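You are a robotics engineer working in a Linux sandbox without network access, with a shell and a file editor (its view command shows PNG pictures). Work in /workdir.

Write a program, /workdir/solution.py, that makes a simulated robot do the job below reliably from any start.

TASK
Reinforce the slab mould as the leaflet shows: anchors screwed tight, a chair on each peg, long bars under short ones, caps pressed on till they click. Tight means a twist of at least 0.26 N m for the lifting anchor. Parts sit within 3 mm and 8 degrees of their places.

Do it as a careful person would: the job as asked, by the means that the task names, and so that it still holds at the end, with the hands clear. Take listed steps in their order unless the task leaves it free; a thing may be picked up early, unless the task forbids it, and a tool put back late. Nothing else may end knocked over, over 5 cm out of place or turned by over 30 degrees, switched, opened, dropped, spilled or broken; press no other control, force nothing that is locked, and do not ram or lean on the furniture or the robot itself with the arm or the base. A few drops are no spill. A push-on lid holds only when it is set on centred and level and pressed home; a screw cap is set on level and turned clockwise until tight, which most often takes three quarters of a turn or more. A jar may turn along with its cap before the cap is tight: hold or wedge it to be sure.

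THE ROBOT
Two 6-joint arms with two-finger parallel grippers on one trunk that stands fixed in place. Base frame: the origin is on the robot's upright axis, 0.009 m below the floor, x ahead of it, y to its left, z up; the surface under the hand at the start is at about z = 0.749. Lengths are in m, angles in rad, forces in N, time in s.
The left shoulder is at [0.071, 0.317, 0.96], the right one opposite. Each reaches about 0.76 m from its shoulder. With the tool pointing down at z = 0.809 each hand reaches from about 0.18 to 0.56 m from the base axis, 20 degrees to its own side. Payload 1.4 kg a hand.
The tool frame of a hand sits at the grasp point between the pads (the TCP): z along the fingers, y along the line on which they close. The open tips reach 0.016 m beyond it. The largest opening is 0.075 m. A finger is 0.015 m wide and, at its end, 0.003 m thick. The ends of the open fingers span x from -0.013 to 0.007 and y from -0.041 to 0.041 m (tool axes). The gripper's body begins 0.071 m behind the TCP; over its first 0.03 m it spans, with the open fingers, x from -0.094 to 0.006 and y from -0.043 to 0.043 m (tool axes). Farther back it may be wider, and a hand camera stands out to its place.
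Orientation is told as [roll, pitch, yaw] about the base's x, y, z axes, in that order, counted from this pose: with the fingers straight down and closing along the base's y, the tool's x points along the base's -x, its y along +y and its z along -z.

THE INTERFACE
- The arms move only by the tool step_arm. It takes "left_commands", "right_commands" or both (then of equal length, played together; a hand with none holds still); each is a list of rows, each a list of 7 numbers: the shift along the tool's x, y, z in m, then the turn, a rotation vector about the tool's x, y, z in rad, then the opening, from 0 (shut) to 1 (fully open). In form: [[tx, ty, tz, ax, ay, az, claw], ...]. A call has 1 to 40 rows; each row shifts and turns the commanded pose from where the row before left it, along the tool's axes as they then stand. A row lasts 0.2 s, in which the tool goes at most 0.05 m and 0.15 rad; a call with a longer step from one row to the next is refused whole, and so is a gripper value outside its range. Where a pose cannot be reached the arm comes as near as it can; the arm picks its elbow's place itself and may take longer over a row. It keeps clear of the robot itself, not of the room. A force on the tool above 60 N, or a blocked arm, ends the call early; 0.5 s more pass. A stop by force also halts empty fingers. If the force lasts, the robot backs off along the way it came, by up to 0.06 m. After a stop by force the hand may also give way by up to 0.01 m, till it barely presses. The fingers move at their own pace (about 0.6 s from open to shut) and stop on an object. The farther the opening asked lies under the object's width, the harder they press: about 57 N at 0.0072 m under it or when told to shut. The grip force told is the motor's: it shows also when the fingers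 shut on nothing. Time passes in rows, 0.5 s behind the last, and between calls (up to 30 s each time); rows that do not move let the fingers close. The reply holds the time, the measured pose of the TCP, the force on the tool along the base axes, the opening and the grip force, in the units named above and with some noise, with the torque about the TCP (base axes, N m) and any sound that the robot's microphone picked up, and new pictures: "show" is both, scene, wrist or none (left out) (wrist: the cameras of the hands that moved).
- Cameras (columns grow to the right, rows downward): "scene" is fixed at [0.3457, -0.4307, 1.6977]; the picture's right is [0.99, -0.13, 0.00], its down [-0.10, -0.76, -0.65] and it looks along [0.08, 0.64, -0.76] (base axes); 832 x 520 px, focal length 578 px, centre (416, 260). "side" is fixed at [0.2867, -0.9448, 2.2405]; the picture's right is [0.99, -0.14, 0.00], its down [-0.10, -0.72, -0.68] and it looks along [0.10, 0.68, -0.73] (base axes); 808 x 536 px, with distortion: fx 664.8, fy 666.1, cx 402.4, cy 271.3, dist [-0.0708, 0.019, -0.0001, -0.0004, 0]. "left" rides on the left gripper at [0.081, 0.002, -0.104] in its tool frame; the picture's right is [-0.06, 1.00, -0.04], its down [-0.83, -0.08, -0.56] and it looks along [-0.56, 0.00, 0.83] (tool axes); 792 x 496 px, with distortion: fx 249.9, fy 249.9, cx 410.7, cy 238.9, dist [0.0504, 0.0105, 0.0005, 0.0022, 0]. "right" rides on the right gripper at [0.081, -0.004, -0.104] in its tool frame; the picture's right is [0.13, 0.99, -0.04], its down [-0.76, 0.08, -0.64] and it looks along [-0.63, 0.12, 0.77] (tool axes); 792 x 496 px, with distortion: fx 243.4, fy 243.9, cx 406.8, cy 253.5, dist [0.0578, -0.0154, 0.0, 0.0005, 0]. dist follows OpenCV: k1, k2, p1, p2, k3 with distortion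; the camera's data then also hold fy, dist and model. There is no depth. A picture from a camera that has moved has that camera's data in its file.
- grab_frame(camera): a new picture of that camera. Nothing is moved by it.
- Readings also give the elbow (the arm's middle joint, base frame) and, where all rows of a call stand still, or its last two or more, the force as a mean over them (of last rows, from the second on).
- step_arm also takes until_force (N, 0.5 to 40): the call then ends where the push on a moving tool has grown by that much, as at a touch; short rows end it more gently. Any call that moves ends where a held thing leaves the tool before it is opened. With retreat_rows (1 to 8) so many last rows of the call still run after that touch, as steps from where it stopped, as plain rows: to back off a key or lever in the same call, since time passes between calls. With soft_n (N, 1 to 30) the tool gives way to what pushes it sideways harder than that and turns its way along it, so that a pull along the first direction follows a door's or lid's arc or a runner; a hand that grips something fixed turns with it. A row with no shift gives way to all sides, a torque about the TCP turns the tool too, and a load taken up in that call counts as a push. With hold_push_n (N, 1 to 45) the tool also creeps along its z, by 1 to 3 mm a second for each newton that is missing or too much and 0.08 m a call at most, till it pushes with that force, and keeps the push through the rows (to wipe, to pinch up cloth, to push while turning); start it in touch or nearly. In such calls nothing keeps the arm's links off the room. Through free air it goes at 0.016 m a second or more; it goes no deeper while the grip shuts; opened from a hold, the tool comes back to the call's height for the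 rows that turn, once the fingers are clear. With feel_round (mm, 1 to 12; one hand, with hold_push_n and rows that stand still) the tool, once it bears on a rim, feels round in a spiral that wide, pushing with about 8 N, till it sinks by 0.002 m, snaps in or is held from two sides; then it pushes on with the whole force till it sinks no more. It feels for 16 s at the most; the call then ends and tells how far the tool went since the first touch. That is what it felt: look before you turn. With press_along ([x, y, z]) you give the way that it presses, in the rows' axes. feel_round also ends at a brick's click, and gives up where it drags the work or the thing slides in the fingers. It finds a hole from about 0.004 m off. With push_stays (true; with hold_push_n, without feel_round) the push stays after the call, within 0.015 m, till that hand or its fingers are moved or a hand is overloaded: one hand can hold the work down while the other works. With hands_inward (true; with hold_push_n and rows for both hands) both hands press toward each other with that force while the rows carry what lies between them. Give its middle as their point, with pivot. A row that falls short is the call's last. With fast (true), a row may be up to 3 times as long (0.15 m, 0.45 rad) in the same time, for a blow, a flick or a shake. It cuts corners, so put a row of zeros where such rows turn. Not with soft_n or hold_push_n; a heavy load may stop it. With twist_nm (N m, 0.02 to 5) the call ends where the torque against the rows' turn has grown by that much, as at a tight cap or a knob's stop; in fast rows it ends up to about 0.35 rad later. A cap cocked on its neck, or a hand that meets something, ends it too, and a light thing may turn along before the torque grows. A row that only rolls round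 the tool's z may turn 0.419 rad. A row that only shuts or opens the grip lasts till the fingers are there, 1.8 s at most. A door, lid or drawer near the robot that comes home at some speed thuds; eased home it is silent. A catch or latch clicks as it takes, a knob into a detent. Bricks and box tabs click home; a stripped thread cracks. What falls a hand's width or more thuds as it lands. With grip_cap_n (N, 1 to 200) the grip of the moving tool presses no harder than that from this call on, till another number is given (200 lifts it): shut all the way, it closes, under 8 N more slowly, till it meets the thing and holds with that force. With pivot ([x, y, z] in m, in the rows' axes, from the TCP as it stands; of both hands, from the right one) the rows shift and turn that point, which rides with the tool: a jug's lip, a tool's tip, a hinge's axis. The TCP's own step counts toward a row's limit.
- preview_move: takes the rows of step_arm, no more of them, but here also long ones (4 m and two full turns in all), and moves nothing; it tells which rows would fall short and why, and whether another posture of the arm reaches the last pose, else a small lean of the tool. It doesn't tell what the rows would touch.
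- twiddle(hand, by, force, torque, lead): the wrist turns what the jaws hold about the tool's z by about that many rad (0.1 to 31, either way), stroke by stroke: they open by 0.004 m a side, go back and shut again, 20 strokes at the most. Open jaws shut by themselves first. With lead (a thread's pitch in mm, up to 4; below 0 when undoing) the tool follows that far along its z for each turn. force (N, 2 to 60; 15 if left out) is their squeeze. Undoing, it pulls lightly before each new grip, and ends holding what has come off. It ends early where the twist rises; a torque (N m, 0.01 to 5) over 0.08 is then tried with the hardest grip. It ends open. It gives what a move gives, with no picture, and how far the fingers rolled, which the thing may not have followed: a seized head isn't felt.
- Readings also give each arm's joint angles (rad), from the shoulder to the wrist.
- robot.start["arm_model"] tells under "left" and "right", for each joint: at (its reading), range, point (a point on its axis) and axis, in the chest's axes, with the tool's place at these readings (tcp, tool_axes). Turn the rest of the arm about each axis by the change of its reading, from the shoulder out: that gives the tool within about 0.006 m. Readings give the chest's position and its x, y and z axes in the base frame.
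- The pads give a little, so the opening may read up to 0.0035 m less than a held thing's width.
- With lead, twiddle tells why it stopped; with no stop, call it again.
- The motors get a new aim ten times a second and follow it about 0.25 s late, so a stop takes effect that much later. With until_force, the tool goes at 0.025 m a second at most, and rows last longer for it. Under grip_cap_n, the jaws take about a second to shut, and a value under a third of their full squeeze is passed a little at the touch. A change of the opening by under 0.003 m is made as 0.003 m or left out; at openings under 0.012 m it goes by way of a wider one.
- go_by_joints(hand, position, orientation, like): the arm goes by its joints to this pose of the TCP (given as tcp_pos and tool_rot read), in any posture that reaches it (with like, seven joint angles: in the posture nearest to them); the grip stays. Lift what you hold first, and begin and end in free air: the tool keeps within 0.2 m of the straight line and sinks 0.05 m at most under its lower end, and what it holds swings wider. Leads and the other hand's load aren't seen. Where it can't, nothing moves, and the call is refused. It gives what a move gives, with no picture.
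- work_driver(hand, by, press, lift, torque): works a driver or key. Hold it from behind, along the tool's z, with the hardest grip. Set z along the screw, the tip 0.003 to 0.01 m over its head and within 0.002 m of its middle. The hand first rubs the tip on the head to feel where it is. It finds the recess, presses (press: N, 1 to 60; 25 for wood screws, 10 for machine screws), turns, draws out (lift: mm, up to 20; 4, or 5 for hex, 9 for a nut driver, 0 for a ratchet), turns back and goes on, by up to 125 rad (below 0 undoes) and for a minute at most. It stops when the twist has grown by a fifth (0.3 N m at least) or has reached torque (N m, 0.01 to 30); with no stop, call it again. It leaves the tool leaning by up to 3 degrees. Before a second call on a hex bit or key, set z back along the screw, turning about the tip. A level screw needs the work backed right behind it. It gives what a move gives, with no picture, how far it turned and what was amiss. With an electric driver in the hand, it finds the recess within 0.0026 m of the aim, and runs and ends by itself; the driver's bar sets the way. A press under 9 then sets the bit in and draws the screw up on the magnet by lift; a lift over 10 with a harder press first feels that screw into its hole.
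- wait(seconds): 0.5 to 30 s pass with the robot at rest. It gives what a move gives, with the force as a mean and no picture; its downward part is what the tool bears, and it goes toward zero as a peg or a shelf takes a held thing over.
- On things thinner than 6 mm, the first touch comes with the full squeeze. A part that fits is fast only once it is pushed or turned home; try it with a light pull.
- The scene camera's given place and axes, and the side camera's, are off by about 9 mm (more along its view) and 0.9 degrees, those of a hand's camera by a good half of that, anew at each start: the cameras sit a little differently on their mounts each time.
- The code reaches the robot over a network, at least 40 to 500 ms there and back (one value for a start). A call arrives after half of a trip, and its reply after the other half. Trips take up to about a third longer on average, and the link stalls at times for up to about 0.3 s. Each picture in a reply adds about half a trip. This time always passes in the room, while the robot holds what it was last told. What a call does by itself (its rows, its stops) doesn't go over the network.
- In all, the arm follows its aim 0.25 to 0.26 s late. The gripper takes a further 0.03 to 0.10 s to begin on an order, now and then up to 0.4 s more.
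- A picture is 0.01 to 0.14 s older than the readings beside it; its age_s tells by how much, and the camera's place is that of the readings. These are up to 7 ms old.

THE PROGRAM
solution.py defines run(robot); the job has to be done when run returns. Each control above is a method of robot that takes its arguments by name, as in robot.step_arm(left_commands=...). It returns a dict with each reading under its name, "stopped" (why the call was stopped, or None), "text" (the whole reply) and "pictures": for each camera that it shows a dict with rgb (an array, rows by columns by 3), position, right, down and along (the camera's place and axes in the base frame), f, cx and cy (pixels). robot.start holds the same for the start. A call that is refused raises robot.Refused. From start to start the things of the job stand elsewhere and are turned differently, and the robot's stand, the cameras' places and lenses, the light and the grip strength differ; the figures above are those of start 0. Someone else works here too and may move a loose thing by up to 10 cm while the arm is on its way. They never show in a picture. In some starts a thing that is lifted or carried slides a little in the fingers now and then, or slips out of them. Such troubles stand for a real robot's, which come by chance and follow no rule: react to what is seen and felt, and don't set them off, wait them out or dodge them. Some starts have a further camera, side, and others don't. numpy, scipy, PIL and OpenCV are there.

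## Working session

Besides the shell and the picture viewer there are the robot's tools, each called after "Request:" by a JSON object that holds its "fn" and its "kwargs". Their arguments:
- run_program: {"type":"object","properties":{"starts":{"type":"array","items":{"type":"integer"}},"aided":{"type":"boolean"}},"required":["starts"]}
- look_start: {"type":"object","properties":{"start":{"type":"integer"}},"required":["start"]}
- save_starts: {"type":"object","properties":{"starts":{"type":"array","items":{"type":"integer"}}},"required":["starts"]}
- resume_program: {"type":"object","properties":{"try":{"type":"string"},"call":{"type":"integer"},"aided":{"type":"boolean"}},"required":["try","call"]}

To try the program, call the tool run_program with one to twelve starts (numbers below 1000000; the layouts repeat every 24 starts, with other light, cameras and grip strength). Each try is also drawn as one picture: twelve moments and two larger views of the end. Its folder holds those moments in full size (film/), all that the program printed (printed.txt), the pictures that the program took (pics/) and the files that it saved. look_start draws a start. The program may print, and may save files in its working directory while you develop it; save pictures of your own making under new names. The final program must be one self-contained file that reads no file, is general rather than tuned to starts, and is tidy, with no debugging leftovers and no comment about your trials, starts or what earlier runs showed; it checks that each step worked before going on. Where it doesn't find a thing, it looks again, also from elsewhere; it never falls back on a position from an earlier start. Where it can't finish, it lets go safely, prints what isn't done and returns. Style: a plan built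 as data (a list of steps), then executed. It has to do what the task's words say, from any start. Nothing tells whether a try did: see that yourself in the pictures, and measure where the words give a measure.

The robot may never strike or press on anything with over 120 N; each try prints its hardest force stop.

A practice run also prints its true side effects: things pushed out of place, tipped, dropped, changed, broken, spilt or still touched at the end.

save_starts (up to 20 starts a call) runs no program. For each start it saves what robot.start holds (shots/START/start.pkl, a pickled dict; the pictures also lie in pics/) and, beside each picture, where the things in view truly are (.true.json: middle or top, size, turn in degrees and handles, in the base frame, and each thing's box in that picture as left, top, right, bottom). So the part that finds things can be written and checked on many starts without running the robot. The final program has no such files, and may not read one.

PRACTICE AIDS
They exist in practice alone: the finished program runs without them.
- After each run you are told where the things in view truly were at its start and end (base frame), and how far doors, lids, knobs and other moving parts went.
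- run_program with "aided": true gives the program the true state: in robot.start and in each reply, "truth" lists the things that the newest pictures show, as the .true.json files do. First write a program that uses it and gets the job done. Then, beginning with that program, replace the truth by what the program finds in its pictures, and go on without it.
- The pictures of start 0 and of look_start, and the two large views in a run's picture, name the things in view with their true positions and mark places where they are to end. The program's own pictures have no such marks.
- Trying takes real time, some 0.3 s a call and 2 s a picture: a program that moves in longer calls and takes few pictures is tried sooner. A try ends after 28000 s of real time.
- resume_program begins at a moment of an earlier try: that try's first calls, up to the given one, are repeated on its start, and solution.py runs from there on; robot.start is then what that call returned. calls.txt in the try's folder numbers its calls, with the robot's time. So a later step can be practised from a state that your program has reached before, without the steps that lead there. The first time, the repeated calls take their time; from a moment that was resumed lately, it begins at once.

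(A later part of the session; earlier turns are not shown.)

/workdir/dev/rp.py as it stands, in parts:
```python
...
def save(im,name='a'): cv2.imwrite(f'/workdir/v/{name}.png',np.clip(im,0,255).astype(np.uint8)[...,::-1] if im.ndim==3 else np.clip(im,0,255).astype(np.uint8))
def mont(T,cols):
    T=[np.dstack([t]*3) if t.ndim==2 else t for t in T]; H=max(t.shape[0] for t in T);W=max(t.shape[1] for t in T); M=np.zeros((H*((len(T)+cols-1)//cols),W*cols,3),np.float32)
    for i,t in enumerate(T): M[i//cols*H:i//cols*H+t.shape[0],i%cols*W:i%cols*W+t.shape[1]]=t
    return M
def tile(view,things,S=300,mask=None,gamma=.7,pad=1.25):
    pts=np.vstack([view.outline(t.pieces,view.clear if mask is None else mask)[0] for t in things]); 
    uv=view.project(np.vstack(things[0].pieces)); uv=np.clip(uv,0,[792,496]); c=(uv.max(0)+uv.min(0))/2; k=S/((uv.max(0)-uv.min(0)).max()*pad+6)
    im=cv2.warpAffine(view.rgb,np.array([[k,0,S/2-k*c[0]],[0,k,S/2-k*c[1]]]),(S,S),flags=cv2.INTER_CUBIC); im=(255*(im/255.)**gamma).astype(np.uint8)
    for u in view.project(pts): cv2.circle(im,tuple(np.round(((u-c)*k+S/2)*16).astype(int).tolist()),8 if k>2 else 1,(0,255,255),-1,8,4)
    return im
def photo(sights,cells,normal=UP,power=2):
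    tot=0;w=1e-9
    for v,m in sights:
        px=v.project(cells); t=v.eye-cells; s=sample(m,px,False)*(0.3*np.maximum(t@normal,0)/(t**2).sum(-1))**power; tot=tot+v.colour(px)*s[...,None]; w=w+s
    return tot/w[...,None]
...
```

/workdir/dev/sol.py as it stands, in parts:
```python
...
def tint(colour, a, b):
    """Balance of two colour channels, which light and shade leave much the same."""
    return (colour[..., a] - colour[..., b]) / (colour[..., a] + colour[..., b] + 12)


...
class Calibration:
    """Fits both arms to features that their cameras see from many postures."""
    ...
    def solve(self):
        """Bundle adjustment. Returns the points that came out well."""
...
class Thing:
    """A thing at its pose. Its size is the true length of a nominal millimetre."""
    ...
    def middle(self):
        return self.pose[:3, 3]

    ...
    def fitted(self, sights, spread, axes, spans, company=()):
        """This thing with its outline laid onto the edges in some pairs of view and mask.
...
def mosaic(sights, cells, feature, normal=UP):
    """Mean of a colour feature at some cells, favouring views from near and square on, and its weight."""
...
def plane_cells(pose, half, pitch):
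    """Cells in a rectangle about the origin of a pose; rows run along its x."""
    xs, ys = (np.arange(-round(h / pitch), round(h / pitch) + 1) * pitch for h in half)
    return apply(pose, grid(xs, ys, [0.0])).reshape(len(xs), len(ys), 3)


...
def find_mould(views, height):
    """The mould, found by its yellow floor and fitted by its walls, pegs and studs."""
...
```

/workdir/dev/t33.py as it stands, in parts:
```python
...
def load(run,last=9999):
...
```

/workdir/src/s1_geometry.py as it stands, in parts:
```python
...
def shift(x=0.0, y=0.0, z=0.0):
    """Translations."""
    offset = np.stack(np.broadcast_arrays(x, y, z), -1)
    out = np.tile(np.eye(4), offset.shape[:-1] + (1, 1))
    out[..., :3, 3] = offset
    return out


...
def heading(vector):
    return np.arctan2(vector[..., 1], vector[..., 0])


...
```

```bash
cd /workdir; cat src/s4_calibration.py; cat dev/t33.py | head -20; cat runs/036_start323/notes.txt | cut -c1-200 | head
```

```text
# ---------------------------------------------------------------------------- calibration

SURVEY = np.array([(0.0, 0.0, 1.7, 1.44, 0.0, 0.0), (0.75, 0.5, 1.1, 1.35, 0.0, 0.3),
                   (0.7, 0.95, 0.45, 1.45, 0.0, -0.6), (0.5, 0.8, 0.7, 1.3, 0.25, -1.6),
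                   (0.9, 0.05, 1.7, 1.35, -0.2, 1.5), (0.1, 0.5, 1.1, 1.35, 0.0, 1.7),
                   (-0.1, 0.35, 1.6, 1.4, 0.1, -1.0), (-0.75, 0.5, 1.1, 1.35, 0.0, -0.3),
                   (-0.7, 0.95, 0.45, 1.45, 0.0, 0.6), (-0.5, 0.8, 0.7, 1.3, -0.25, 1.6),
                   (-0.9, 0.05, 1.7, 1.35, 0.2, -1.5)])
WORKING_AREA = inverse(shift([0.35, 0.22, 0.42, 0.3, 0.3], [0, 0, 0, -0.2, 0.2], -0.08) @ turn(1, PI))
READING_SPREAD = np.array([1, 3, 3, 4, 4]) * 1e-3
OFFSET_SPREAD = np.array([10, 12, 12, 50, 50, 60]) * 1e-3
SKEW_SPREAD = np.array([12, 6, 5, 15, 25, 20]) * 1e-3
MOUNT_SPREAD = np.array([5, 5, 5, 15, 15, 15]) * 1e-3
SAG_SPREAD = np.array([1, 5, 15, 30, 50, 1]) * 1e-3
SLACK_SPREAD = np.array([0.4, 0.4, 0.4, 1.2, 1.2, 1.2]) * 1e-3


def finger_edges(gap):
    """Curves along the fingers that the camera sees against the background, with their sides."""
    z = np.arange(14.0, -57, -1)
    thick = np.interp(-z, [-15, -10, -5, 0, 5, 10, 20, 30, 40, 50, 57],
                      [2.62, 3.51, 4.31, 5.08, 5.93, 6.52, 10.05, 14.08, 17.96, 21.77, 23.53])
    outer = np.c_[np.interp(-z, [-16, 60], [6.7, 8.6]), thick, z]
    z = np.arange(13.0, -20, -1)
    back = np.interp(-z, [-14, -8, 0, 10, 20], [-7.4, -13.0, -19.5, -25.7, -32.3])
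    inner = np.c_[back, np.full_like(z, 0.13), z]
    tip = grid([6.5], np.linspace(0.5, 1.5, 4), [16])
    return [(curve, side * sense) for line, sense in ((outer, 1), (inner, -1), (tip, 1))
            for curve, side in zip(both_fingers(line * MM, gap), (-1, 1))]


def fit_mount(arm, views):
    """Place the camera on the hand by the open fingers' outline, and balance its colours by their grey.

    Returns the camera's pose in the tool's frame, and how firmly that is known.
    """
    lens, curves = views[0], finger_edges(FULL_GAP)
    points = np.vstack([curve for curve, _ in curves])
    faces = np.vstack(both_fingers(grid([8], np.arange(8, 16), np.arange(-68, -52)) * MM, FULL_GAP))
    step = np.zeros(6)
    for span in (30, 25, 20, 14, 10, 7, 5, 4, 3, 3, 3):
        mount = nudged(arm.mount, step)
        grey = np.mean([np.median(sample(view.rgb, lens.project(faces, mount)), 0) + 1.0 for view in views], 0)
        arm.balance = (grey.mean() / grey).astype(np.float32)
        warmth = np.sort([view.rgb @ (arm.balance * np.float32([1, 0, -1])) for view in views], 0)
        warmth = warmth[len(views) // 3:].mean(0)
        normals = np.vstack([side * unit(np.gradient(lens.project(curve, mount), axis=0))[:, ::-1] * [1, -1]
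                             for curve, side in curves])
        offsets, pixels = across(lens.project(points, mount), normals, span)
        profiles = sample(warmth, pixels)
        miss, rise = edge_offsets(profiles, offsets, lambda r: r * (np.roll(profiles, 8, 1) < 14))
        slope = slopes(lambda x: (lens.project(points, nudged(arm.mount, x)) * normals).sum(1), step)
        weights = (rise > 8) / (1 + (4 * miss / span) ** 2) / (0.5 + span / 10) ** 2
        weight = slope.T @ (slope * weights[:, None]) + np.diag(MOUNT_SPREAD ** -2)
        step = step + np.linalg.solve(weight, slope.T @ (weights * miss) - step / MOUNT_SPREAD ** 2)
    return nudged(arm.mount, step), inv(inv(weight) + np.diag((0.3 * SLACK_SPREAD) ** 2))


def cross_matrix(vectors):
    return np.cross(np.eye(3), vectors[..., None, :])


class Calibration:
    """Fits both arms to features that their cameras see from many postures."""

    def __init__(self, arms, views):
        self.arms, self.views, self.links = arms, [], {}
        self.mounts = [fit_mount(arm, [view for view in views if view.arm is arm]) for arm in arms]
        self.errors = np.zeros(48)
        self.assume(self.errors)
        for view in views:
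            view.place(view.slack)
            view.arm.lens = view
            self.add(view)

    def root(self, feature):
        while self.links.setdefault(feature, feature) != feature:
            feature = self.links[feature]
        return feature

    def add(self, view):
        for number, other in enumerate(self.views):
            if norm(view.eye - other.eye) > 0.6:
                continue
            pairs, rays = [], []
            for sort, ((a, a_codes), (b, b_codes)) in enumerate(zip(view.features, other.features)):
                likeness, rows = a_codes @ b_codes.T, np.arange(len(a))
                match = likeness.argmax(1)
                best = likeness[rows, match]
                mutual = best >= likeness.max(0)[match]
                likeness[rows, match] = 0
                for k in rows[mutual & (1 - best < 0.58 * (1 - likeness.max(1)))]:
                    pairs.append(((len(self.views), sort, k), (number, sort, match[k])))
                    rays.append((a[k, :2] / a[k, 2], b[match[k], :2] / b[match[k], 2]))
            if len(pairs) < 18:
                continue
            a, b = np.swapaxes(rays, 0, 1).copy()
            agreed = cv2.findEssentialMat(a, b, np.eye(3), cv2.RANSAC, 0.999, 0.004)[1]
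            if agreed is not None and agreed.sum() >= 12:
                for first, second in itertools.compress(pairs, agreed.ravel()):
                    self.links[self.root(first)] = self.root(second)
        self.views.append(view)

    def sightings(self):
        """Rough points, and for each sighting of one: the view, the point and the camera's ray."""
        tracks, points, seen = {}, [], []
        for feature in list(self.links):
            tracks.setdefault(self.root(feature), []).append(feature)
        for track in tracks.values():
            numbers = [feature[0] for feature in track]
            if len(track) < 3 or len(set(numbers)) < len(track):
                continue
            rays = np.array([self.views[n].features[sort][0][k] for n, sort, k in track])
            poses = np.array([self.views[n].pose for n in numbers])
            world = np.einsum("nij,nj->ni", poses[:, :3, :3], rays)
            flat = np.eye(3) - world[:, :, None] * world[:, None]
            point = np.linalg.solve(flat.sum(0) + 1e-9 * np.eye(3), np.einsum("nij,nj->i", flat, poses[:, :3, 3]))
            towards = point - poses[:, :3, 3]
            if (unit(towards) * world).sum(1).min() > 0.98 and 0.07 < norm(towards, axis=1).min() < 1.6:
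                seen += [(n, len(points), ray) for n, ray in zip(numbers, rays)]
                points.append(point)
        if len(points) < 40:
            raise Trouble("the cameras show too little to find the bench by")
        return (np.array(points), *map(np.array, zip(*seen)))

    def assume(self, errors):
        """Give the arms some offsets, skew, mount and sag.

        Returns how far their readings are then off in the working area, where that is known to be little.
        """
        misses = []
        for arm, (mount, _), (offsets, skew, step, sag) in zip(self.arms, self.mounts, errors.reshape(2, 4, 6)):
            arm.offsets, arm.skew, arm.mount, arm.sag = offsets, nudged(np.eye(4), skew), nudged(mount, step), SAG + sag
            misses.append((forward(arm.bent(WORKING_AREA)) - forward(WORKING_AREA))[:, :3, 3].T / READING_SPREAD)
        return np.ravel(misses)

    def camera_steps(self, errors):
        """How far each camera would have to move if the arms had some errors."""
        self.assume(errors)
        joints = np.array([view.joints for view in self.views])
        cameras = {arm: arm.pose_at(joints) @ arm.mount for arm in self.arms}
        return difference(np.array([view.pose for view in self.views]),
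                          np.array([cameras[view.arm][n] for n, view in enumerate(self.views)])).ravel()

    def prior(self):
        """How firmly each unknown is held to zero. A view that is far off is held less firmly."""
        blocks = []
        for _, weight in self.mounts:
            blocks += [np.diag(np.r_[OFFSET_SPREAD, SKEW_SPREAD] ** -2), weight, np.diag(SAG_SPREAD ** -2)]
        for view in self.views:
            blocks.append(np.diag(SLACK_SPREAD ** -2) * min(1, 6 / (1 + norm(view.slack / SLACK_SPREAD) ** 2)))
        return block_diag(*blocks)

    def solve(self):
        """Bundle adjustment. Returns the points that came out well."""
        points, cameras, owners, rays = self.sightings()
        count = len(self.views)
        for tolerance in np.maximum(0.08 * 0.7 ** np.arange(22), 0.002):
            poses = np.array([view.pose for view in self.views])[cameras]
            towards = points[owners] - poses[:, :3, 3]
            expected, seen = unit(towards), np.einsum("nij,nj->ni", poses[:, :3, :3], rays)
            miss = expected - seen
            weights = (500 / np.sqrt(1 + (miss ** 2).sum(1) / tolerance ** 2))[:, None, None]
            by_point = weights * (np.eye(3) - expected[:, :, None] * expected[:, None])
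            by_point /= norm(towards, axis=1)[:, None, None]
            rows = np.concatenate([-by_point, weights * cross_matrix(seen), by_point, -weights * miss[..., None]], 2)
            products = np.swapaxes(rows, 1, 2) @ rows
            of_camera, of_point = np.zeros((count, 6, 10)), np.zeros((len(points), 3, 10))
            np.add.at(of_camera, cameras, products[:, :6])
            np.add.at(of_point, owners, products[:, 6:9])
            coupling = np.zeros((len(points), 3, count, 6))
            coupling[owners, :, cameras] = products[:, 6:9, :6]
            spread = inv(of_point[..., 6:9] + 100 * np.eye(3))
            follow = (spread @ coupling.reshape(len(points), 3, -1)).reshape(-1, 6 * count)
            reduced = -coupling.reshape(-1, 6 * count).T @ follow
            reduced.reshape(count, 6, count, 6)[range(count), :, range(count)] += of_camera[..., :6]
            pull = of_camera[..., 9].ravel() - follow.T @ of_point[..., 9].ravel()
            slope, prior = np.hstack([slopes(self.camera_steps, self.errors), np.eye(6 * count)]), self.prior()
            by_errors = np.pad(slopes(self.assume, self.errors), ((0, 0), (0, 6 * count)))
            state = np.concatenate([self.errors] + [view.slack for view in self.views])
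            step = np.linalg.solve(slope.T @ reduced @ slope + by_errors.T @ by_errors + prior,
                                   slope.T @ pull - by_errors.T @ self.assume(self.errors) - prior @ state)
            points = points + (spread @ of_point[..., 9:])[..., 0] - (follow @ (slope @ step)).reshape(-1, 3)
            self.errors = self.errors + step[:48]
            self.assume(self.errors)
            for view, own in zip(self.views, step[48:].reshape(-1, 6)):
                view.place(view.slack + own)
        self.stats = (len(points), np.median(norm(miss, axis=1)), np.bincount(cameras[norm(miss, axis=1) < 0.004], minlength=count))  # DEBUG
        agreed = np.bincount(owners, norm(miss, axis=1) < 0.004) >= 3
        return self.level(points[agreed & (np.trace(spread, axis1=1, axis2=2) < 0.004 ** 2)])

    def level(self, points):
        """Turn the whole frame so that the bench top is level."""
        low = points[(np.abs(points[:, 2] - 0.75) < 0.05) & (norm(points[:, :2] - [0.45, 0], axis=1) < 0.8)]
        plane = fit_plane(low, 0.002, lambda normals: np.abs(normals[:, 2]) > 0.995)
        if plane is None:
            raise Trouble("the bench top was not found")
        centre = np.mean([arm.pose_at(WORKING_AREA[0])[:3, 3] for arm in self.arms], 0)
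        change = nudged(shift(*centre), np.r_[0, 0, 0, np.cross(plane[1], UP)]) @ shift(*-centre)
        for arm in self.arms:
            arm.base = change @ arm.base
        for view in self.views:
            view.place(view.slack)
        return apply(change, points)


from rp import *
from t31 import gauge
def load(run,last=9999):
    views=[]
    for i,(n,k,r) in enumerate(log(run)):
        if i>last: break
        if not isinstance(r,dict): continue
        if i==0: rig=Rig(type('R',(),{'start':dec(r)})); rig.robot=None; continue
        rig.read(r)
        for a in rig.arms:
            if a.name in r['pictures']: v=View(a,dec(r)['pictures'][a.name]); v.call=i; views.append(v)
    return rig,views
if __name__=='__main__':
    run=sys.argv[1]; rig,views=load(run); pr=Calibration.prior
    def prior(s):
        P=pr(s)
        for i,v in enumerate(s.views):
            if v.joints[2]<.95 and len(s.views)>18: P[48+6*i:54+6*i,48+6*i:54+6*i]=np.diag((20*SLACK_SPREAD)**-2)
        return P
    Calibration.prior=prior; sol.BASE_SPREAD=np.array([10,5,3,20,20,2])*1e-3
```

```bash
cd /workdir/dev; cat > t51.py <<'E'
from t33 import *
rig,views=load('036_start323')
c=Calibration(rig.arms,views); points=c.solve(); print(c.stats)
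h=np.median(points[np.abs(points[:, 2] - 0.75) < 0.05, 2]) - 0.005; print(h)
m=find_mould(c.views,h); print(m.pose,m.size,m.match,m.seen)
cells = plane_cells(shift(0.5, 0, h + 0.04), (0.5, 0.9), 0.002)
sights=[(v,v.clear) for v in c.views]
y,wt=mosaic(sights, cells, lambda colour: tint(colour, 1, 2))
save(mont([photo(sights,cells)[::-1,::-1],(y*400)[::-1,::-1]],1))
for v in views: v.__dict__.pop('features',None)
pickle.dump((rig,views,points,h),open('/tmp/323.pkl','wb'))
E
time python3 t51.py
```

```text
(509, np.float64(0.0007119137102846978), array([ 97, 160, 111, 127,  54,  90,  43,  53,  89, 138,  73, 105,  41,  78, 130, 117,  20,  60,   4,  92,  67, 117]))
0.7411680230676576
[[ 0.99  0.1   0.    0.44]
 [-0.1   0.99  0.    0.14]
 [-0.   -0.    1.    0.76]
 [ 0.    0.    0.    1.  ]] 0.0009924663753013735 0.16842854907013372 10798
real	0m23.580s
user	0m34.151s
sys	0m2.213s
```

View /workdir/v/a.png

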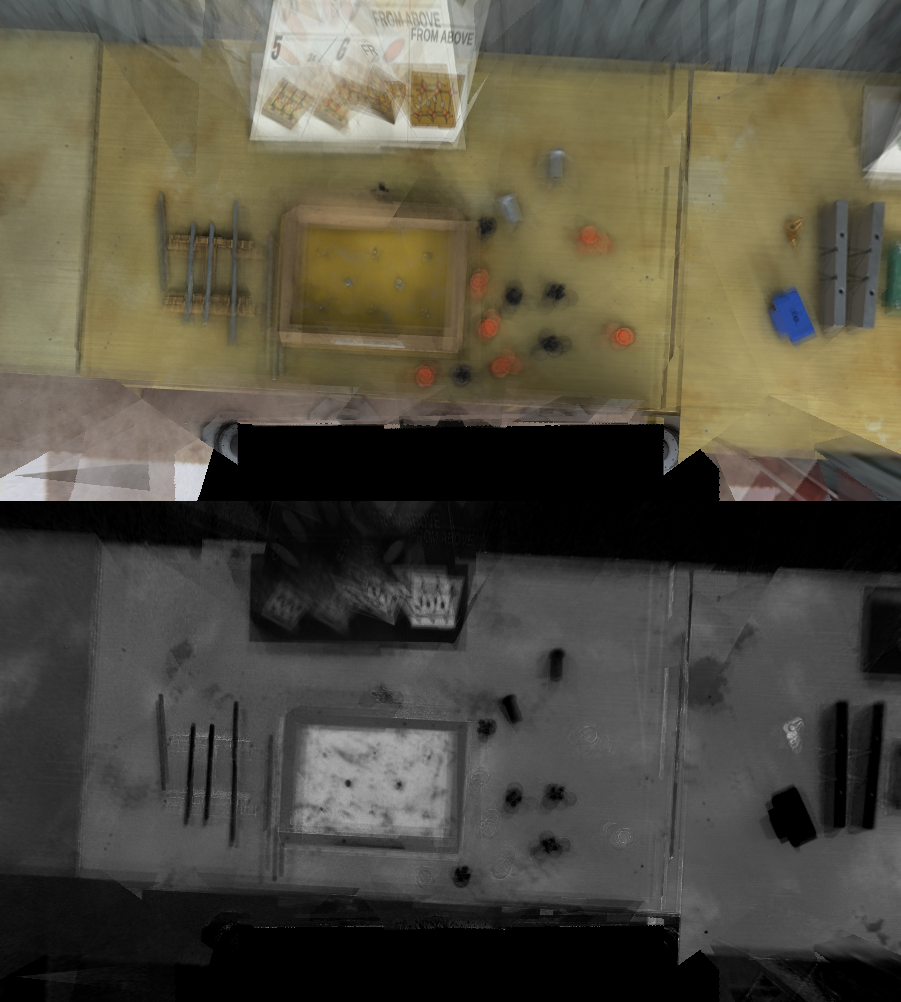

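```bash
cd /workdir; cat src/s5_things.py src/s3_view.py
```

```text
# ---------------------------------------------------------------------------- things

def ring(radius, height, angles=np.arange(24) * PI / 12):
    return np.c_[radius * np.cos(angles), radius * np.sin(angles), np.full(len(angles), height)]


def lathe(*profile):
    """A convex round piece from pairs of radius and height."""
    return np.vstack([ring(*pair) for pair in profile])


def prong(*profile):
    """A quarter of a round piece, cut back by half a slot's width on both sides."""
    return np.vstack([np.vstack([ring(r, z, np.linspace(np.arcsin(slot / r), np.arccos(slot / r), 5)),
                                 [slot, slot, z]]) for r, slot, z in profile])


@dataclass(eq=False)
class Solid:
    """A box, or a cylinder about its z, that the hands have to keep clear of."""
    pose: np.ndarray
    half: np.ndarray
    round: bool = False

    def distance(self, points):
        x, y, z = np.moveaxis(np.abs(apply(inv(self.pose), points)), -1, 0)
        spans = (np.hypot(x, y), z) if self.round else (x, y, z)
        over = np.array([span - half for span, half in zip(spans, self.half[-len(spans):])])
        return np.sqrt((np.maximum(over, 0) ** 2).sum(0)) + np.minimum(over.max(0), 0)

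    def hides(self, points, eye):
        """Whether the box round this solid lies between an eye and each point."""
        start, end = apply(inv(self.pose), eye), apply(inv(self.pose), points)
        shares = np.array([(side * self.half - start) / (end - start + 1e-12) for side in (-1, 1)])
        return np.maximum(shares.min(0).max(-1), 0) < np.minimum(shares.max(0).min(-1), 1)

    @cached_property
    def corners(self):
        return apply(self.pose, (lathe((1, -1), (1, 1)) if self.round else grid(*[[-1, 1]] * 3)) * self.half)


def box(corners, pose=np.eye(4)):
    return Solid(pose @ shift(*corners.mean(0)), np.ptp(corners, axis=0) / 2)


def room_among(solids, points, radii, most):
    """For each set of balls about some points, how far it stays from all the solids."""
    room = np.full(len(points), most)
    low, high = (points - radii[:, None]).min(1) - most, (points + radii[:, None]).max(1) + most
    for solid in solids:
        near = ((solid.corners.max(0) > low) & (solid.corners.min(0) < high)).all(1)
        if near.any():
            room[near] = np.minimum(room[near], (solid.distance(points[near]) - radii).min(1))
    return room


@dataclass(eq=False)
class Kind:
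    """A sort of thing: convex pieces in nominal millimetres about its middle and its z axis, the change of
    colour at its outline, and the tilts at which it can rest."""
    name: str
    pieces: list
    edge: tuple
    shine: float = 0.0
    tilts: tuple = (0,)
    spins: int = 32

    @cached_property
    def half(self):
        return np.vstack(self.pieces).max(0)

    @cached_property
    def drums(self):
        """Radius, bottom and top of the cylinders round its pieces."""
        return np.unique(np.round([(norm(piece[:, :2], axis=1).max(), piece[:, 2].min(), piece[:, 2].max())
                                   for piece in self.pieces], 1), axis=0)

    @cached_property
    def twins(self):
        """The turns that leave it alike."""
        spun = turn(2, np.arange(self.spins) * 2 * PI / self.spins)
        return np.vstack([spun, spun @ turn(0, PI)]) if self in BARS else spun

    def contrast(self, rise):
        """How much a change of colour looks like the step from such a thing to its background."""
        return rise @ np.float32(self.edge) + self.shine * np.abs(rise @ np.float32([0.2, 0.4, 0.4]))


PEGS = grid([60, -60], [0, -110, 110], [0])
STUDS = grid([0], [-55, 55], [0])
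PEG_HEIGHT, STUD_HEIGHT, FLOOR_HEIGHT, WALL_HEIGHT = 8.2, 9.2, 21, 62.4
INNER, OUTER = np.array([120, 170]), np.array([138, 188])
WALLS = [grid(*span, [0, WALL_HEIGHT]) * [side, side, 1] for side in (-1, 1)
         for span in (([INNER[0], OUTER[0]], [-OUTER[1], OUTER[1]]), ([-OUTER[0], OUTER[0]], [INNER[1], OUTER[1]]))]
MOULD = Kind("mould", WALLS + [lathe((3.6, 0), (3.6, 5), (2.75, PEG_HEIGHT)) + peg for peg in PEGS]
             + [lathe((6, 0), (6, STUD_HEIGHT)) + stud for stud in STUDS], (0.3, 0.5, -1.2))
ANCHOR = Kind("anchor", [lathe((13, -28.2), (13, 18.3)), lathe((13, 18.3), (17.1, 22.3), (17.1, 28.2))],
              (1.0, 0, -1.0), shine=0.6, tilts=(PI / 2 - 0.081, 0, PI))
PRONGS = apply(turn(2, np.arange(4) * PI / 2), prong((15.7, 5.9, -3), (15.7, 5.9, 18.8), (15, 7.9, 23.4)))
CHAIR = Kind("chair", [lathe((20.5, -23.4), (20.5, -20.8)), lathe((15.7, -20.8), (15.7, -3)), *PRONGS],
             (1.2, 0, -0.8), tilts=(0, PI / 2 + 0.13, PI), spins=4)
CAP = Kind("cap", [lathe((19.6, -8), (19.6, 6), (18.4, 7.8))], (-1.0, 1.25, 0), tilts=(0, PI / 2))
LONG_BAR = Kind("long bar", [lathe((5, -155), (5, 155))], (1.2, 0, -1.1), shine=0.2, tilts=(PI / 2,) * 3)
SHORT_BAR = Kind("short bar", [lathe((5, -105), (5, 105))], (1.2, 0, -1.1), shine=0.2, tilts=(PI / 2,) * 3)
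BARS = (LONG_BAR, SHORT_BAR)
EDGE_BIAS = 0.25


@dataclass(eq=False)
class Thing:
    """A thing at its pose. Its size is the true length of a nominal millimetre."""
    kind: Kind
    pose: np.ndarray
    size: float
    match: float = 0.0
    seen: int = 0
    doubt: np.ndarray = None

    @property
    def middle(self):
        return self.pose[:3, 3]

    @property
    def axis(self):
        return self.pose[:3, 2]

    @property
    def pieces(self):
        return [apply(self.pose, piece * self.size) for piece in self.kind.pieces]

    @property
    def solid(self):
        return Solid(self.pose, self.kind.half * self.size, round=True)

    @cached_property
    def solids(self):
        return [Solid(self.pose @ shift(z=(low + high) / 2), np.array([radius, radius, (high - low) / 2]), True)
                for radius, low, high in self.kind.drums * self.size]

    @property
    def top(self):
        above = self.middle + np.outer(np.arange(0, 0.04, 0.0005), UP)
        return above[np.min([solid.distance(above) for solid in self.solids], 0) < 0.0002][-1]

    def move(self, pose):
        self.pose = pose
        self.__dict__.pop("solids", None)

    def resting(self, spot, yaw, tilt):
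        """This thing as it would rest on a spot."""
        turned = replace(self, pose=turn(2, yaw) @ turn(1, tilt))
        return replace(self, pose=shift(*spot - UP * np.vstack(turned.pieces)[:, 2].min()) @ turned.pose)

    def edges(self, view, mask, span, pivot):
        """How far the outline misses the edges in a view, which of them are clear, and how a step moves it."""
        points, normals = view.outline(self.pieces, mask)
        if len(points) == 0:
            return np.zeros((0, 11))
        pixels, depth = view.project(points), (points - view.eye) @ view.pose[:3, 2]
        reach = np.clip(span * view.focus / np.median(depth), 2, 30)
        offsets, places = across(pixels, normals, reach)
        colours = view.colour(places)
        usable = sample(mask, places, False)
        miss, rise = edge_offsets(colours, offsets, lambda rise: self.kind.contrast(rise) * usable)
        push = np.c_[normals * view.focus, -((pixels - view.centre) * normals).sum(1)] @ view.pose[:3, :3].T
        push, lever = push / depth[:, None], points - pivot
        clear = rise > 3 + 0.06 * colours.mean((1, 2))
        return np.c_[miss, clear, clear / (1 + (3 * miss / reach) ** 2) ** 2 / reach ** 2,
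                     push, np.cross(lever, push), (lever * push).sum(1), np.ones(len(miss))]

    def fitted(self, sights, spread, axes, spans, company=()):
        """This thing with its outline laid onto the edges in some pairs of view and mask.

        The spread tells how far place, turn and size may give, along the axes. The edges are sought
        within each of the spans in turn, and may all lie a little inside or outside of the outline.
        The company, triples of thing, view and mask, moves along with it.
        """
        basis = block_diag(axes, axes, np.eye(2))
        prior = basis @ np.diag(np.maximum([*spread, EDGE_BIAS], 1e-5) ** -2) @ basis.T
        group = [(self, *sight) for sight in sights] + list(company)
        step, thing = np.zeros(8), self
        for span in spans:
            motion, rows = thing.pose @ inv(self.pose), [np.zeros((0, 11))]
            for member, view, mask in group:
                moved = Thing(member.kind, motion @ member.pose, thing.size)
                rows.append(moved.edges(view, mask, span * MM, thing.middle))
            rows = np.vstack(rows)
            (miss, clear, weights), slope = rows[:, :3].T, rows[:, 3:]
            doubt = inv(slope.T @ (slope * weights[:, None]) + prior)
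            change = doubt @ (slope.T @ (weights * miss) - prior @ step)
            step = step + change
            match = (clear * np.exp(-((miss - slope @ change) / 1.3) ** 2)).sum() / max(len(rows), 25)
            thing = replace(self, pose=nudged(self.pose, step[:6]), size=self.size * (1 + step[6]),
                            match=match, seen=len(rows), doubt=np.sqrt(np.diag(doubt)))
        return thing


# ---------------------------------------------------------------------------- pictures

TRUNK = grid([-0.2, 0.16], [-0.43, 0.43], [0.8, 0.86])
HAND_BODY = grid([-94, 6], [-43, 43], [-101, -71]) * MM
FINGER = np.vstack([grid([-8, 6.7], [0, 3], [16]), grid([-92, 8.6], [0, 25.5], [-59, -71])]) * MM
FINGER_AS_SEEN = [np.vstack([grid([-6, 6.7], [0, 2.6], [16]), grid([-26, 7.4], [0, 6.5], [-10])]) * MM,
                  np.vstack([grid([-26, 7.4], [0, 6.5], [-10]) * MM, FINGER[4:]])]


def both_fingers(points, gap):
    return [(points + [0, gap / 2, 0]) * [1, side, 1] for side in (-1, 1)]


def sample(image, pixels, smooth=True):
    """Values of an image at any array of pixel places; zero outside of it."""
    flat = pixels.reshape(-1, 2).astype(np.float32)
    padded = np.pad(flat, ((0, 512 - len(flat) % 512), (0, 0))).reshape(-1, 512, 2)
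    values = cv2.remap(image, padded, None, cv2.INTER_LINEAR if smooth else cv2.INTER_NEAREST)
    return values.reshape(-1, *image.shape[2:])[:len(flat)].reshape(pixels.shape[:-1] + image.shape[2:])


def blur(image, sigma):
    return cv2.GaussianBlur(np.asarray(image, np.float32), (0, 0), sigma)


def grow(image, radius):
    size = 2 * int(round(radius)) + 1
    return cv2.dilate(image, cv2.getStructuringElement(cv2.MORPH_ELLIPSE, (size, size)))


def tint(colour, a, b):
    """Balance of two colour channels, which light and shade leave much the same."""
    return (colour[..., a] - colour[..., b]) / (colour[..., a] + colour[..., b] + 12)


class View:
    """An undistorted picture from a hand's camera, with the posture in which it was taken."""

    def __init__(self, arm, picture):
        self.arm, self.joints, self.gap = arm, arm.links, arm.gap
        self.focus, self.centre = picture["f"], np.array([picture["cx"], picture["cy"]]) - 0.5
        lens, ideal = (np.array([[self.focus, 0, self.centre[0]], [0, fy, self.centre[1]], [0, 0, 1]])
                       for fy in (picture.get("fy", self.focus), self.focus))
        rgb = np.ascontiguousarray(picture["rgb"], np.uint8)
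        maps = cv2.initUndistortRectifyMap(lens, np.array(picture.get("dist", np.zeros(5)), float), None, ideal,
                                           rgb.shape[1::-1], cv2.CV_32FC1)
        self.rgb = cv2.remap(rgb, *maps, cv2.INTER_CUBIC, borderMode=cv2.BORDER_REPLICATE)
        self.border = 1 - cv2.remap(np.ones(rgb.shape[:2], np.uint8), *maps, cv2.INTER_NEAREST)
        self.place(np.zeros(6))

    def place(self, slack):
        """Set the camera's pose: where the joints put it, nudged by some slack."""
        self.slack = slack
        self.pose = nudged(self.arm.pose_at(self.joints) @ self.arm.mount, slack)
        self.tool = self.pose @ inv(self.arm.mount)
        self.eye = self.pose[:3, 3]
        self.__dict__.pop("clear", None)

    def project(self, points, pose=None):
        local = apply(inv(self.pose if pose is None else pose), points)
        depth = local[..., 2:]
        return np.where(depth > 0.005, local[..., :2] / np.maximum(depth, 0.005), 50) * self.focus + self.centre

    def colour(self, pixels):
        return sample(self.rgb, pixels) * self.arm.balance

    def rim(self, piece):
        """The corners of a convex piece that lie on its outline, in order."""
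        depth = (piece - self.eye) @ self.pose[:3, 2] - 0.01
        ahead = depth > 0
        if not ahead.any():
            return piece[:1]
        share = (depth[ahead, None] / (depth[ahead, None] - depth[~ahead]))[..., None]
        cuts = piece[ahead, None] * (1 - share) + piece[~ahead] * share
        piece = np.vstack([piece[ahead], cuts.reshape(-1, 3)])
        return piece[cv2.convexHull(self.project(piece).astype(np.float32), returnPoints=False).ravel()]

    def cover(self, pieces):
        """Mask of the pixels that some convex pieces fill."""
        mask = np.zeros(self.rgb.shape[:2], np.uint8)
        for piece in pieces:
            cv2.fillConvexPoly(mask, np.round(self.project(self.rim(piece)) * 16).astype(np.int32), 1, shift=4)
        return mask

    @cached_property
    def hand(self):
        """Mask of the pixels that the hand fills or that lie beyond the picture."""
        pieces = [HAND_BODY * [1, 1.25, 1] + [0.004, 0, 0.004], HAND_BODY - [0, 0, 0.03]]
        pieces += [finger for piece in FINGER_AS_SEEN for finger in both_fingers(piece, self.gap)]
        return self.cover([apply(self.tool, piece) for piece in pieces]) | self.border

    @cached_property
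    def clear(self):
        """Mask of the pixels that neither the hand nor the trunk hides."""
        return 1 - (grow(self.hand, 3) | grow(self.cover([TRUNK]), 6))

    def outline(self, pieces, mask):
        """Points along the joint outline of convex pieces, within a mask, with their outward normals."""
        points, normals, rims = [], [], [self.rim(piece) for piece in pieces]
        for rim in rims:
            sides = np.roll(rim, -1, 0) - rim
            ends = np.cumsum(norm(sides, axis=1))
            along = np.arange(0, ends[-1], 1.5 * norm(rim - self.eye, axis=1).mean() / self.focus)
            side = np.searchsorted(ends, along, "right")
            points.append(rim[side] + sides[side] - unit(sides[side]) * (ends[side] - along)[:, None])
            normals.append(unit(self.project(rim + sides) - self.project(rim))[side, ::-1] * [1, -1])
        points, normals = np.vstack(points), np.vstack(normals)
        beside = self.project(points) + np.multiply.outer([-1.5, 1.4, 2.5], normals)
        free = sample(mask, beside, False).all(0) & ~sample(self.cover(rims), beside[1:], False).any(0)
        return points[free], normals[free]

    def corners(self, rays, count):
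        """SIFT features of the picture redrawn along the given world rays."""
        pixels = self.project(self.eye + rays)
        image = sample(self.rgb.astype(np.float32) @ np.float32([0.15, 0.3, 0.55]), pixels).astype(np.uint8)
        mask = 1 - grow(1 - sample(self.clear, pixels, smooth=False), 9)
        points, codes = cv2.SIFT_create(count, contrastThreshold=0.008).detectAndCompute(image, mask)
        if len(points) < 5:
            return np.zeros((5, 3)), np.zeros((5, 128), np.float32)
        found = sample(rays.astype(np.float32), np.array([point.pt for point in points]) - 0.25)
        return unit(found) @ self.pose[:3, :3], np.sqrt(codes / codes.sum(1, keepdims=True))

    @cached_property
    def features(self):
        """Features as seen straight down and as seen all round: camera rays and their codes."""
        v, u = np.mgrid[-500:500, -500:500] / 300
        below = np.stack([u, -v, -np.ones_like(u)], -1)
        v, u = np.mgrid[-100:300, -940:940] / 300
        around = np.stack([np.cos(u), -np.sin(u), -v], -1)
        return [self.corners(below, 2200), self.corners(around, 1200)]


def edge_offsets(profiles, offsets, strength):
    """Where each profile rises most steeply, and by how much it rises there."""
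    rise = strength(np.gradient(cv2.GaussianBlur(profiles.astype(np.float32), (25, 1), 2.5), axis=1) * 10)
    peaks = (rise >= np.roll(rise, 1, 1)) & (rise >= np.roll(rise, -1, 1))
    merit = rise * peaks * (1 - 0.5 * (offsets / offsets[-9]) ** 2)
    best = merit[:, 8:-8].argmax(1) + 8
    return offsets[best], (rise * peaks)[np.arange(len(best)), best]


def across(pixels, normals, span):
    """Offsets and pixel places along each normal, four to a pixel."""
    offsets = np.arange(-4 * round(span) - 8, 4 * round(span) + 9) / 4
    return offsets, pixels[:, None] + normals[:, None] * offsets[:, None]
```

```bash
cd /workdir/dev; cat > t52.py <<'E'
from rp import *
rig,views,points,h=pickle.load(open('/tmp/323.pkl','rb'))
F=Thing.fitted; G={}
def f(s,*a,**k): G['g']=s; return F(s,*a,**k)
Thing.fitted=f
m=find_mould(views,h); g=G['g']; Thing.fitted=F
d=lambda m:(m.middle.round(4),round(heading(m.pose[:3,0]),3),round(m.size*1e3,3),round(m.match,2))
np.set_printoptions(precision=4)
print(d(g),d(m))
sights=[(v,v.clear) for v in views]
for spans in ((30,25,20,15,10,8,6,4,3,2,2),(15,15,10,10,8,8,6,4,3,2,2),(30,30,30,25,25,20,20,15,15,10,8,6,4,3,2,2)):
    t=time.time(); print(d(g.fitted(sights, [0.03, 0.03, 0.02, 0, 0, 0.2, 0.05], np.eye(3), spans)),d(m.fitted(sights, [0.03, 0.03, 0.02, 0, 0, 0.2, 0.05], np.eye(3), spans)),time.time()-t)
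vs=sorted(views,key=lambda v:norm(v.eye-m.middle))[:6]
save(mont([tile(v,[m],S=420,pad=1.05) for v in vs],3))
E
time python3 t52.py
```

```text
(array([0.435 , 0.135 , 0.7622]), np.float64(-0.131), 1.0, 0.0) (array([0.4366, 0.1416, 0.76  ]), np.float64(-0.101), np.float64(0.992), np.float64(0.17))
(array([0.4366, 0.1416, 0.76  ]), np.float64(-0.101), np.float64(0.992), np.float64(0.17)) (array([0.4384, 0.1544, 0.7657]), np.float64(-0.054), np.float64(0.944), np.float64(0.7)) 1.9436924457550049
(array([0.4356, 0.1382, 0.7603]), np.float64(-0.107), np.float64(0.998), np.float64(0.15)) (array([0.438 , 0.1459, 0.7611]), np.float64(-0.077), np.float64(0.975), np.float64(0.22)) 1.8076434135437012
(array([0.4384, 0.1544, 0.7658]), np.float64(-0.054), np.float64(0.944), np.float64(0.7)) (array([0.4384, 0.1544, 0.7658]), np.float64(-0.054), np.float64(0.944), np.float64(0.7)) 3.1454455852508545
real	0m8.736s
user	0m9.042s
sys	0m0.180s
```

View /workdir/v/a.png

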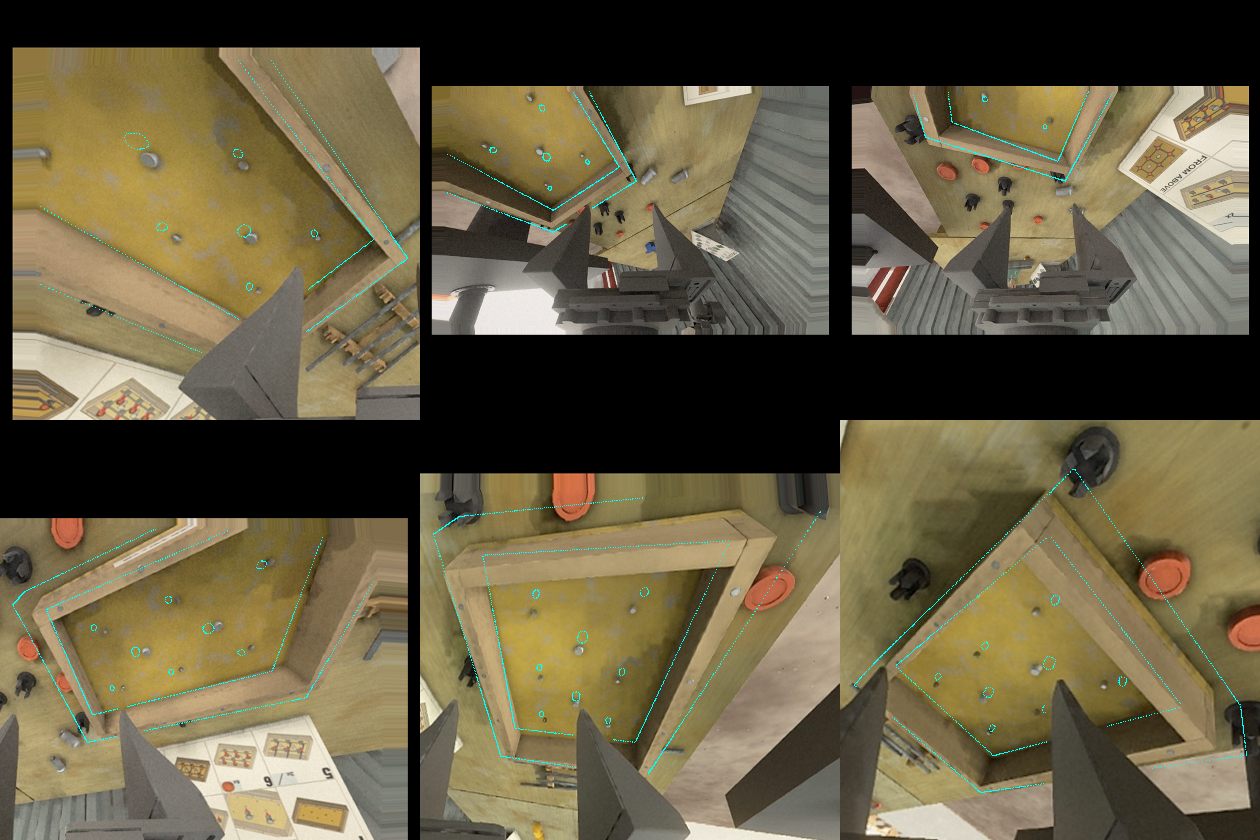

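```bash
cd /workdir; cat dev/ed.py; cat runs/036_start322/printed.txt | head -20; head -3 runs/036_start322/calls.txt; ls runs/036_start322/film runs/036_start322/pics | head -30; for r in 312 313 314 315 317 318 319 321 322; do echo == $r; grep -E "TROUBLE|SITS (long|short)|drag|ODD|PUSH|ASIDE|AWAY|CRASH|REFUSED" runs/036_start$r/notes.txt | cut -c1-130; done
```

```text
def sub(f,a,b,c=1):
    import glob; f=glob.glob('/workdir/src/'+f+'*')[0]
    s=open(f).read(); assert a in s,(f,a); open(f,'w').write(s.replace(a,b,c))
def between(f,a,b,new):
    import glob; f=glob.glob('/workdir/src/'+f+'*')[0]
    s=open(f).read(); i=s.index(a); j=s.index(b,i+1) if b else len(s); open(f,'w').write(s[:i]+new+s[j:])
1 0.8 s go_by_joints
2 1.6 s go_by_joints
3 3.7 s step_arm
runs/036_start322/film:
00_0s.png
01_68s.png
02_109s.png
03_214s.png
04_352s.png
05_502s.png
06_778s.png
07_1008s.png
08_1241s.png
09_1533s.png
10_1804s.png
11_2190s.png

runs/036_start322/pics:
000_left.json
000_left.png
000_right.json
000_right.png
000_scene.json
000_scene.png
000_side.json
000_side.png
003_left.json
003_left.png
003_right.json
003_right.png
004_left.json
004_left.png
004_right.json
== 312
62 TROUBLE the anchor has slid in the fingers
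343 ODD 1.05 left [0.646 0.468 0.772] [0.269 1.2 0.799 0.605 0.075 -0.21] [0 0 0]
365 ODD 1.79 left [0.767 0.164 0.772] [-0.19 1.4 0.55 0.135 0.021 -0.074] [0 0 0]
381 AWAY 1.44 [0.011 0.048 0.999 0.379 0.116 0.773]
435 SITS long bar [-0.7 0.7 -0.1 1.2 0.0 -3.5]
466 SITS long bar [0.1 0.3 0.1 -4.2 0.0 -7.9]
494 SITS short bar [1.6 -0.4 -1.0 0.0 -0.6 1.2]
521 SITS short bar [0.5 -0.7 -0.7 0.0 10.0 -3.4]
548 SITS short bar [-1.0 -0.2 -0.9 -0.0 3.2 1.6]
740 TROUBLE the cap is not where it was
740 PUSH 7.48 left [0.629 0.293 0.756] [0.149 1.3 0.495 0.99 -0.371 -0.322] [0.006 -0.024 0]
766 drag [6.2 -24.2 0.0] [4.2 -24.3 0.3]
774 PUSH 3.11 left [0.632 0.269 0.756] [-0.222 1.3 0.722 0.734 0.436 0.518] [-0.009 -0.059 0]
794 drag [-8.6 -59.4 0.0] [-6.7 -56.7 -0.7]
== 313
213 TROUBLE the anchor is not where it was
358 TROUBLE the chair is not where it was
486 SITS long bar [-0.1 0.4 -1.6 2.8 0.0 5.1]
512 SITS long bar [0.4 -0.4 -1.7 -11.8 -0.0 2.1]
539 SITS short bar [0.0 0.6 -0.9 -0.0 -0.4 1.9]
570 SITS short bar [-0.7 -0.5 -1.2 -0.0 7.5 -3.7]
598 SITS short bar [0.3 -0.1 -0.9 -0.0 3.9 -4.1]
820 PUSH 6.09 right [0.185 0.174 0.751] [1.2 1.1 1.0 0.948 0.291 -0.346] [0.003 0.025 -0]
830 drag [2.8 24.8 -0.0] [3.7 26.3 0.2]
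840 PUSH 5.52 left [0.188 0.2 0.751] [-0.5 0.1 2.6 0.5 -0.3 1.1] [0.01 0.089 -0]
850 drag [10.0 89.4 -0.0] [12.8 86.8 0.7]
860 PUSH 2.17 left [0.197 0.278 0.751] [0.1 0.1 2.7 0.6 0.1 -1.5] [0.01 0.089 -0]
871 drag [10.0 89.4 -0.0] [8.9 86.6 0.9]
879 PUSH 1.12 left [0.206 0.356 0.751] [0.5 0.2 2.6 0.5 0.1 -1.0] [0.01 0.089 -0]
891 drag [10.0 89.4 -0.0] [5.2 83.0 2.0]
== 314
153 ASIDE 1.54 right [0.673 -0.113 0.756] [0.307 1.3 0.65 0.504 -0.078 0.089] [0 0 0]
163 TROUBLE the cap is not where it was
163 PUSH 3.84 right [0.637 -0.042 0.763] [0.4 1.4 0.3 1.0 -0.1 1.9] [0.008 -0.09 0]
177 drag [8.5 -89.6 0.0] [-0.2 -103.7 -25.8]
187 ASIDE 0.83 right [0.7 -0.168 0.77] [0.231 1.2 0.844 0.263 -0.132 0.11] [0 0 0]
206 PUSH 6.75 right [0.635 -0.056 0.763] [0.4 1.4 0.3 1.0 -0.2 1.8] [0.008 -0.09 0]
220 drag [8.5 -89.6 0.0] [-0.5 -96.4 -25.5]
230 PUSH 5.56 right [0.634 -0.071 0.763] [0.11 1.5 0.62 0.305 0.945 0.789] [0.002 -0.025 0]
251 drag [2.4 -24.9 0.0] [1.6 -33.0 -25.7]
261 PUSH 4.10 right [0.634 -0.083 0.763] [0.241 1.4 0.442 0.884 0.68 -1.3] [0.006 -0.06 0]
275 drag [5.7 -59.7 0.0] [-5.9 -62.6 -24.3]
587 SITS long bar [0.5 -0.7 -0.1 3.4 0.0 0.3]
587 ODD 2.67 left [0.406 0.251 0.753] [-0.048 0.85 1.5 0.79 -0.11 -0.163] [0 0 0]
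620 SITS long bar [0.5 0.1 -2.2 -11.1 -0.0 5.8]
673 SITS short bar [0.2 -0.1 -1.6 -0.0 6.1 0.6]
707 SITS short bar [0.4 0.8 -1.4 0.0 4.8 -1.4]
737 SITS short bar [0.9 -0.6 -1.1 0.0 3.1 -4.9]
909 ODD 2.22 right [0.744 -0.36 0.756] [-0.09 1.4 0.489 0.37 0.016 -0.041] [0 0 0]
958 PUSH 3.01 right [0.72 -0.073 0.756] [0.2 1.5 0.5 0.4 0.3 1.9] [-0.057 -0.069 -0]
977 drag [-57.3 -69.4 -0.0] [-59.3 -69.1 -1.1]
== 315
162 ODD 0.96 right [0.192 -0.183 0.746] [0.5 0.7 2.1 0.8 0.1 0.4] [0 0 0]
370 PUSH 4.57 left [0.204 0.019 0.755] [-1.0 0.4 2.1 0.4 -0.4 0.6] [0.02 0.088 -0]
381 drag [19.7 87.8 -0.0] [13.9 95.8 -2.6]
391 ODD 2.52 right [0.217 0.112 0.755] [1.3 1.1 0.873 1.2 -0.066 -0.304] [0 0 0]
467 SITS long bar [0.3 0.9 -1.1 1.4 -0.0 4.2]
494 SITS long bar [0.2 1.6 0.2 -6.0 -0.0 3.1]
522 SITS short bar [1.2 0.6 -1.7 0.0 5.2 -2.8]
548 SITS short bar [0.1 0.1 -0.8 0.0 9.4 -2.3]
573 SITS short bar [-0.3 -0.2 -0.3 0.0 7.3 -0.4]
== 317
177 TROUBLE the anchor is not where it was
701 SITS long bar [0.7 -0.1 -0.9 -6.9 -0.0 -3.7]
731 SITS long bar [-0.7 -1.0 0.3 7.8 0.0 -3.8]
762 SITS short bar [1.4 -0.3 -1.2 -0.0 8.5 -1.5]
792 SITS short bar [1.7 0.8 -1.4 0.0 6.5 -3.7]
821 SITS short bar [1.0 0.2 -1.1 0.0 1.5 -1.3]
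== 318
391 TROUBLE the fingers don't get round the chair
420 TROUBLE the chair is not where it was
480 SITS long bar [-0.0 0.0 -0.9 -2.8 -0.0 -0.0]
507 SITS long bar [0.7 0.6 -2.2 -5.2 0.0 -2.7]
537 SITS short bar [0.2 0.5 -1.4 0.0 3.4 0.8]
566 SITS short bar [0.3 0.1 -1.5 0.0 6.5 -5.1]
599 SITS short bar [0.4 -0.3 -1.2 0.0 4.2 -5.4]
== 319
378 PUSH 0.35 left [0.273 0.339 0.765] [-0.2 -0.1 2.8 0.2 0.2 1.3] [-0.03 -0.003 -0]
389 drag [-29.8 -3.3 -0.0] [-39.9 -1.5 -3.8]
399 ODD 2.62 left [0.271 0.337 0.765] [-0.6 0.4 2.7 0.2 0.7 1.2] [0 0 0]
470 SITS long bar [-0.2 0.1 -2.1 -15.1 -0.0 -0.8]
546 SITS long bar [-0.86 0.491 -1.2 0.166 0 -0.383]
573 SITS short bar [0.9 -0.3 -0.2 0.0 12.4 -4.7]
602 SITS short bar [1.0 0.1 -1.3 -0.0 5.9 -0.4]
635 SITS short bar [-0.3 -0.1 -1.6 0.0 2.2 -4.3]
803 TROUBLE the right hand can't reach its pose
851 ODD 1.00 left [0.562 0.179 0.75] [-0.4 1.2 0.821 1.1 0.205 1.4] [0 0 0]
== 321
150 ODD 1.04 right [0.609 -0.439 0.758] [-0.204 1.2 0.881 0.752 -0.141 -0.143] [0 0 0]
185 TROUBLE the anchor has slid in the fingers
439 SITS long bar [0.638 0.719 -1.1 -0.849 -0 -1.2]
466 SITS long bar [-0.5 0.1 0.1 2.7 0.0 1.7]
497 SITS short bar [-0.1 -1.0 -1.4 0.0 3.2 -4.4]
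528 SITS short bar [-1.3 -0.6 -1.4 0.0 -2.7 5.2]
557 SITS short bar [-0.9 -0.4 -1.4 -0.0 0.2 -4.5]
565 TROUBLE the cap is not where it was
== 322
438 SITS long bar [-1.1 -0.678 -0.933 -1.5 -0 0.157]
466 SITS long bar [0.2 -0.3 -0.1 1.0 -0.0 2.8]
492 SITS short bar [0.349 0.414 -1.2 0 -1.1 1.5]
519 SITS short bar [-0.1 0.6 -0.3 0.0 -1.7 0.2]
549 SITS short bar [0.1 -0.4 -0.8 -0.0 12.8 2.0]
692 TROUBLE the cap has not clicked
757 PUSH 1.11 left [0.211 -0.036 0.744] [-1.1 0.7 1.7 0.6 -0.2 0.4] [0 -0.09 0]
769 drag [0.3 -90.0 0.0] [-1.0 -95.3 1.0]
849 PUSH 3.40 left [0.566 -0.011 0.744] [-0.422 1.3 0.673 0.695 -0.288 -0.591] [0.034 0.083 0]
875 drag [34.2 83.2 0.0] [33.2 84.8 -0.0]
```

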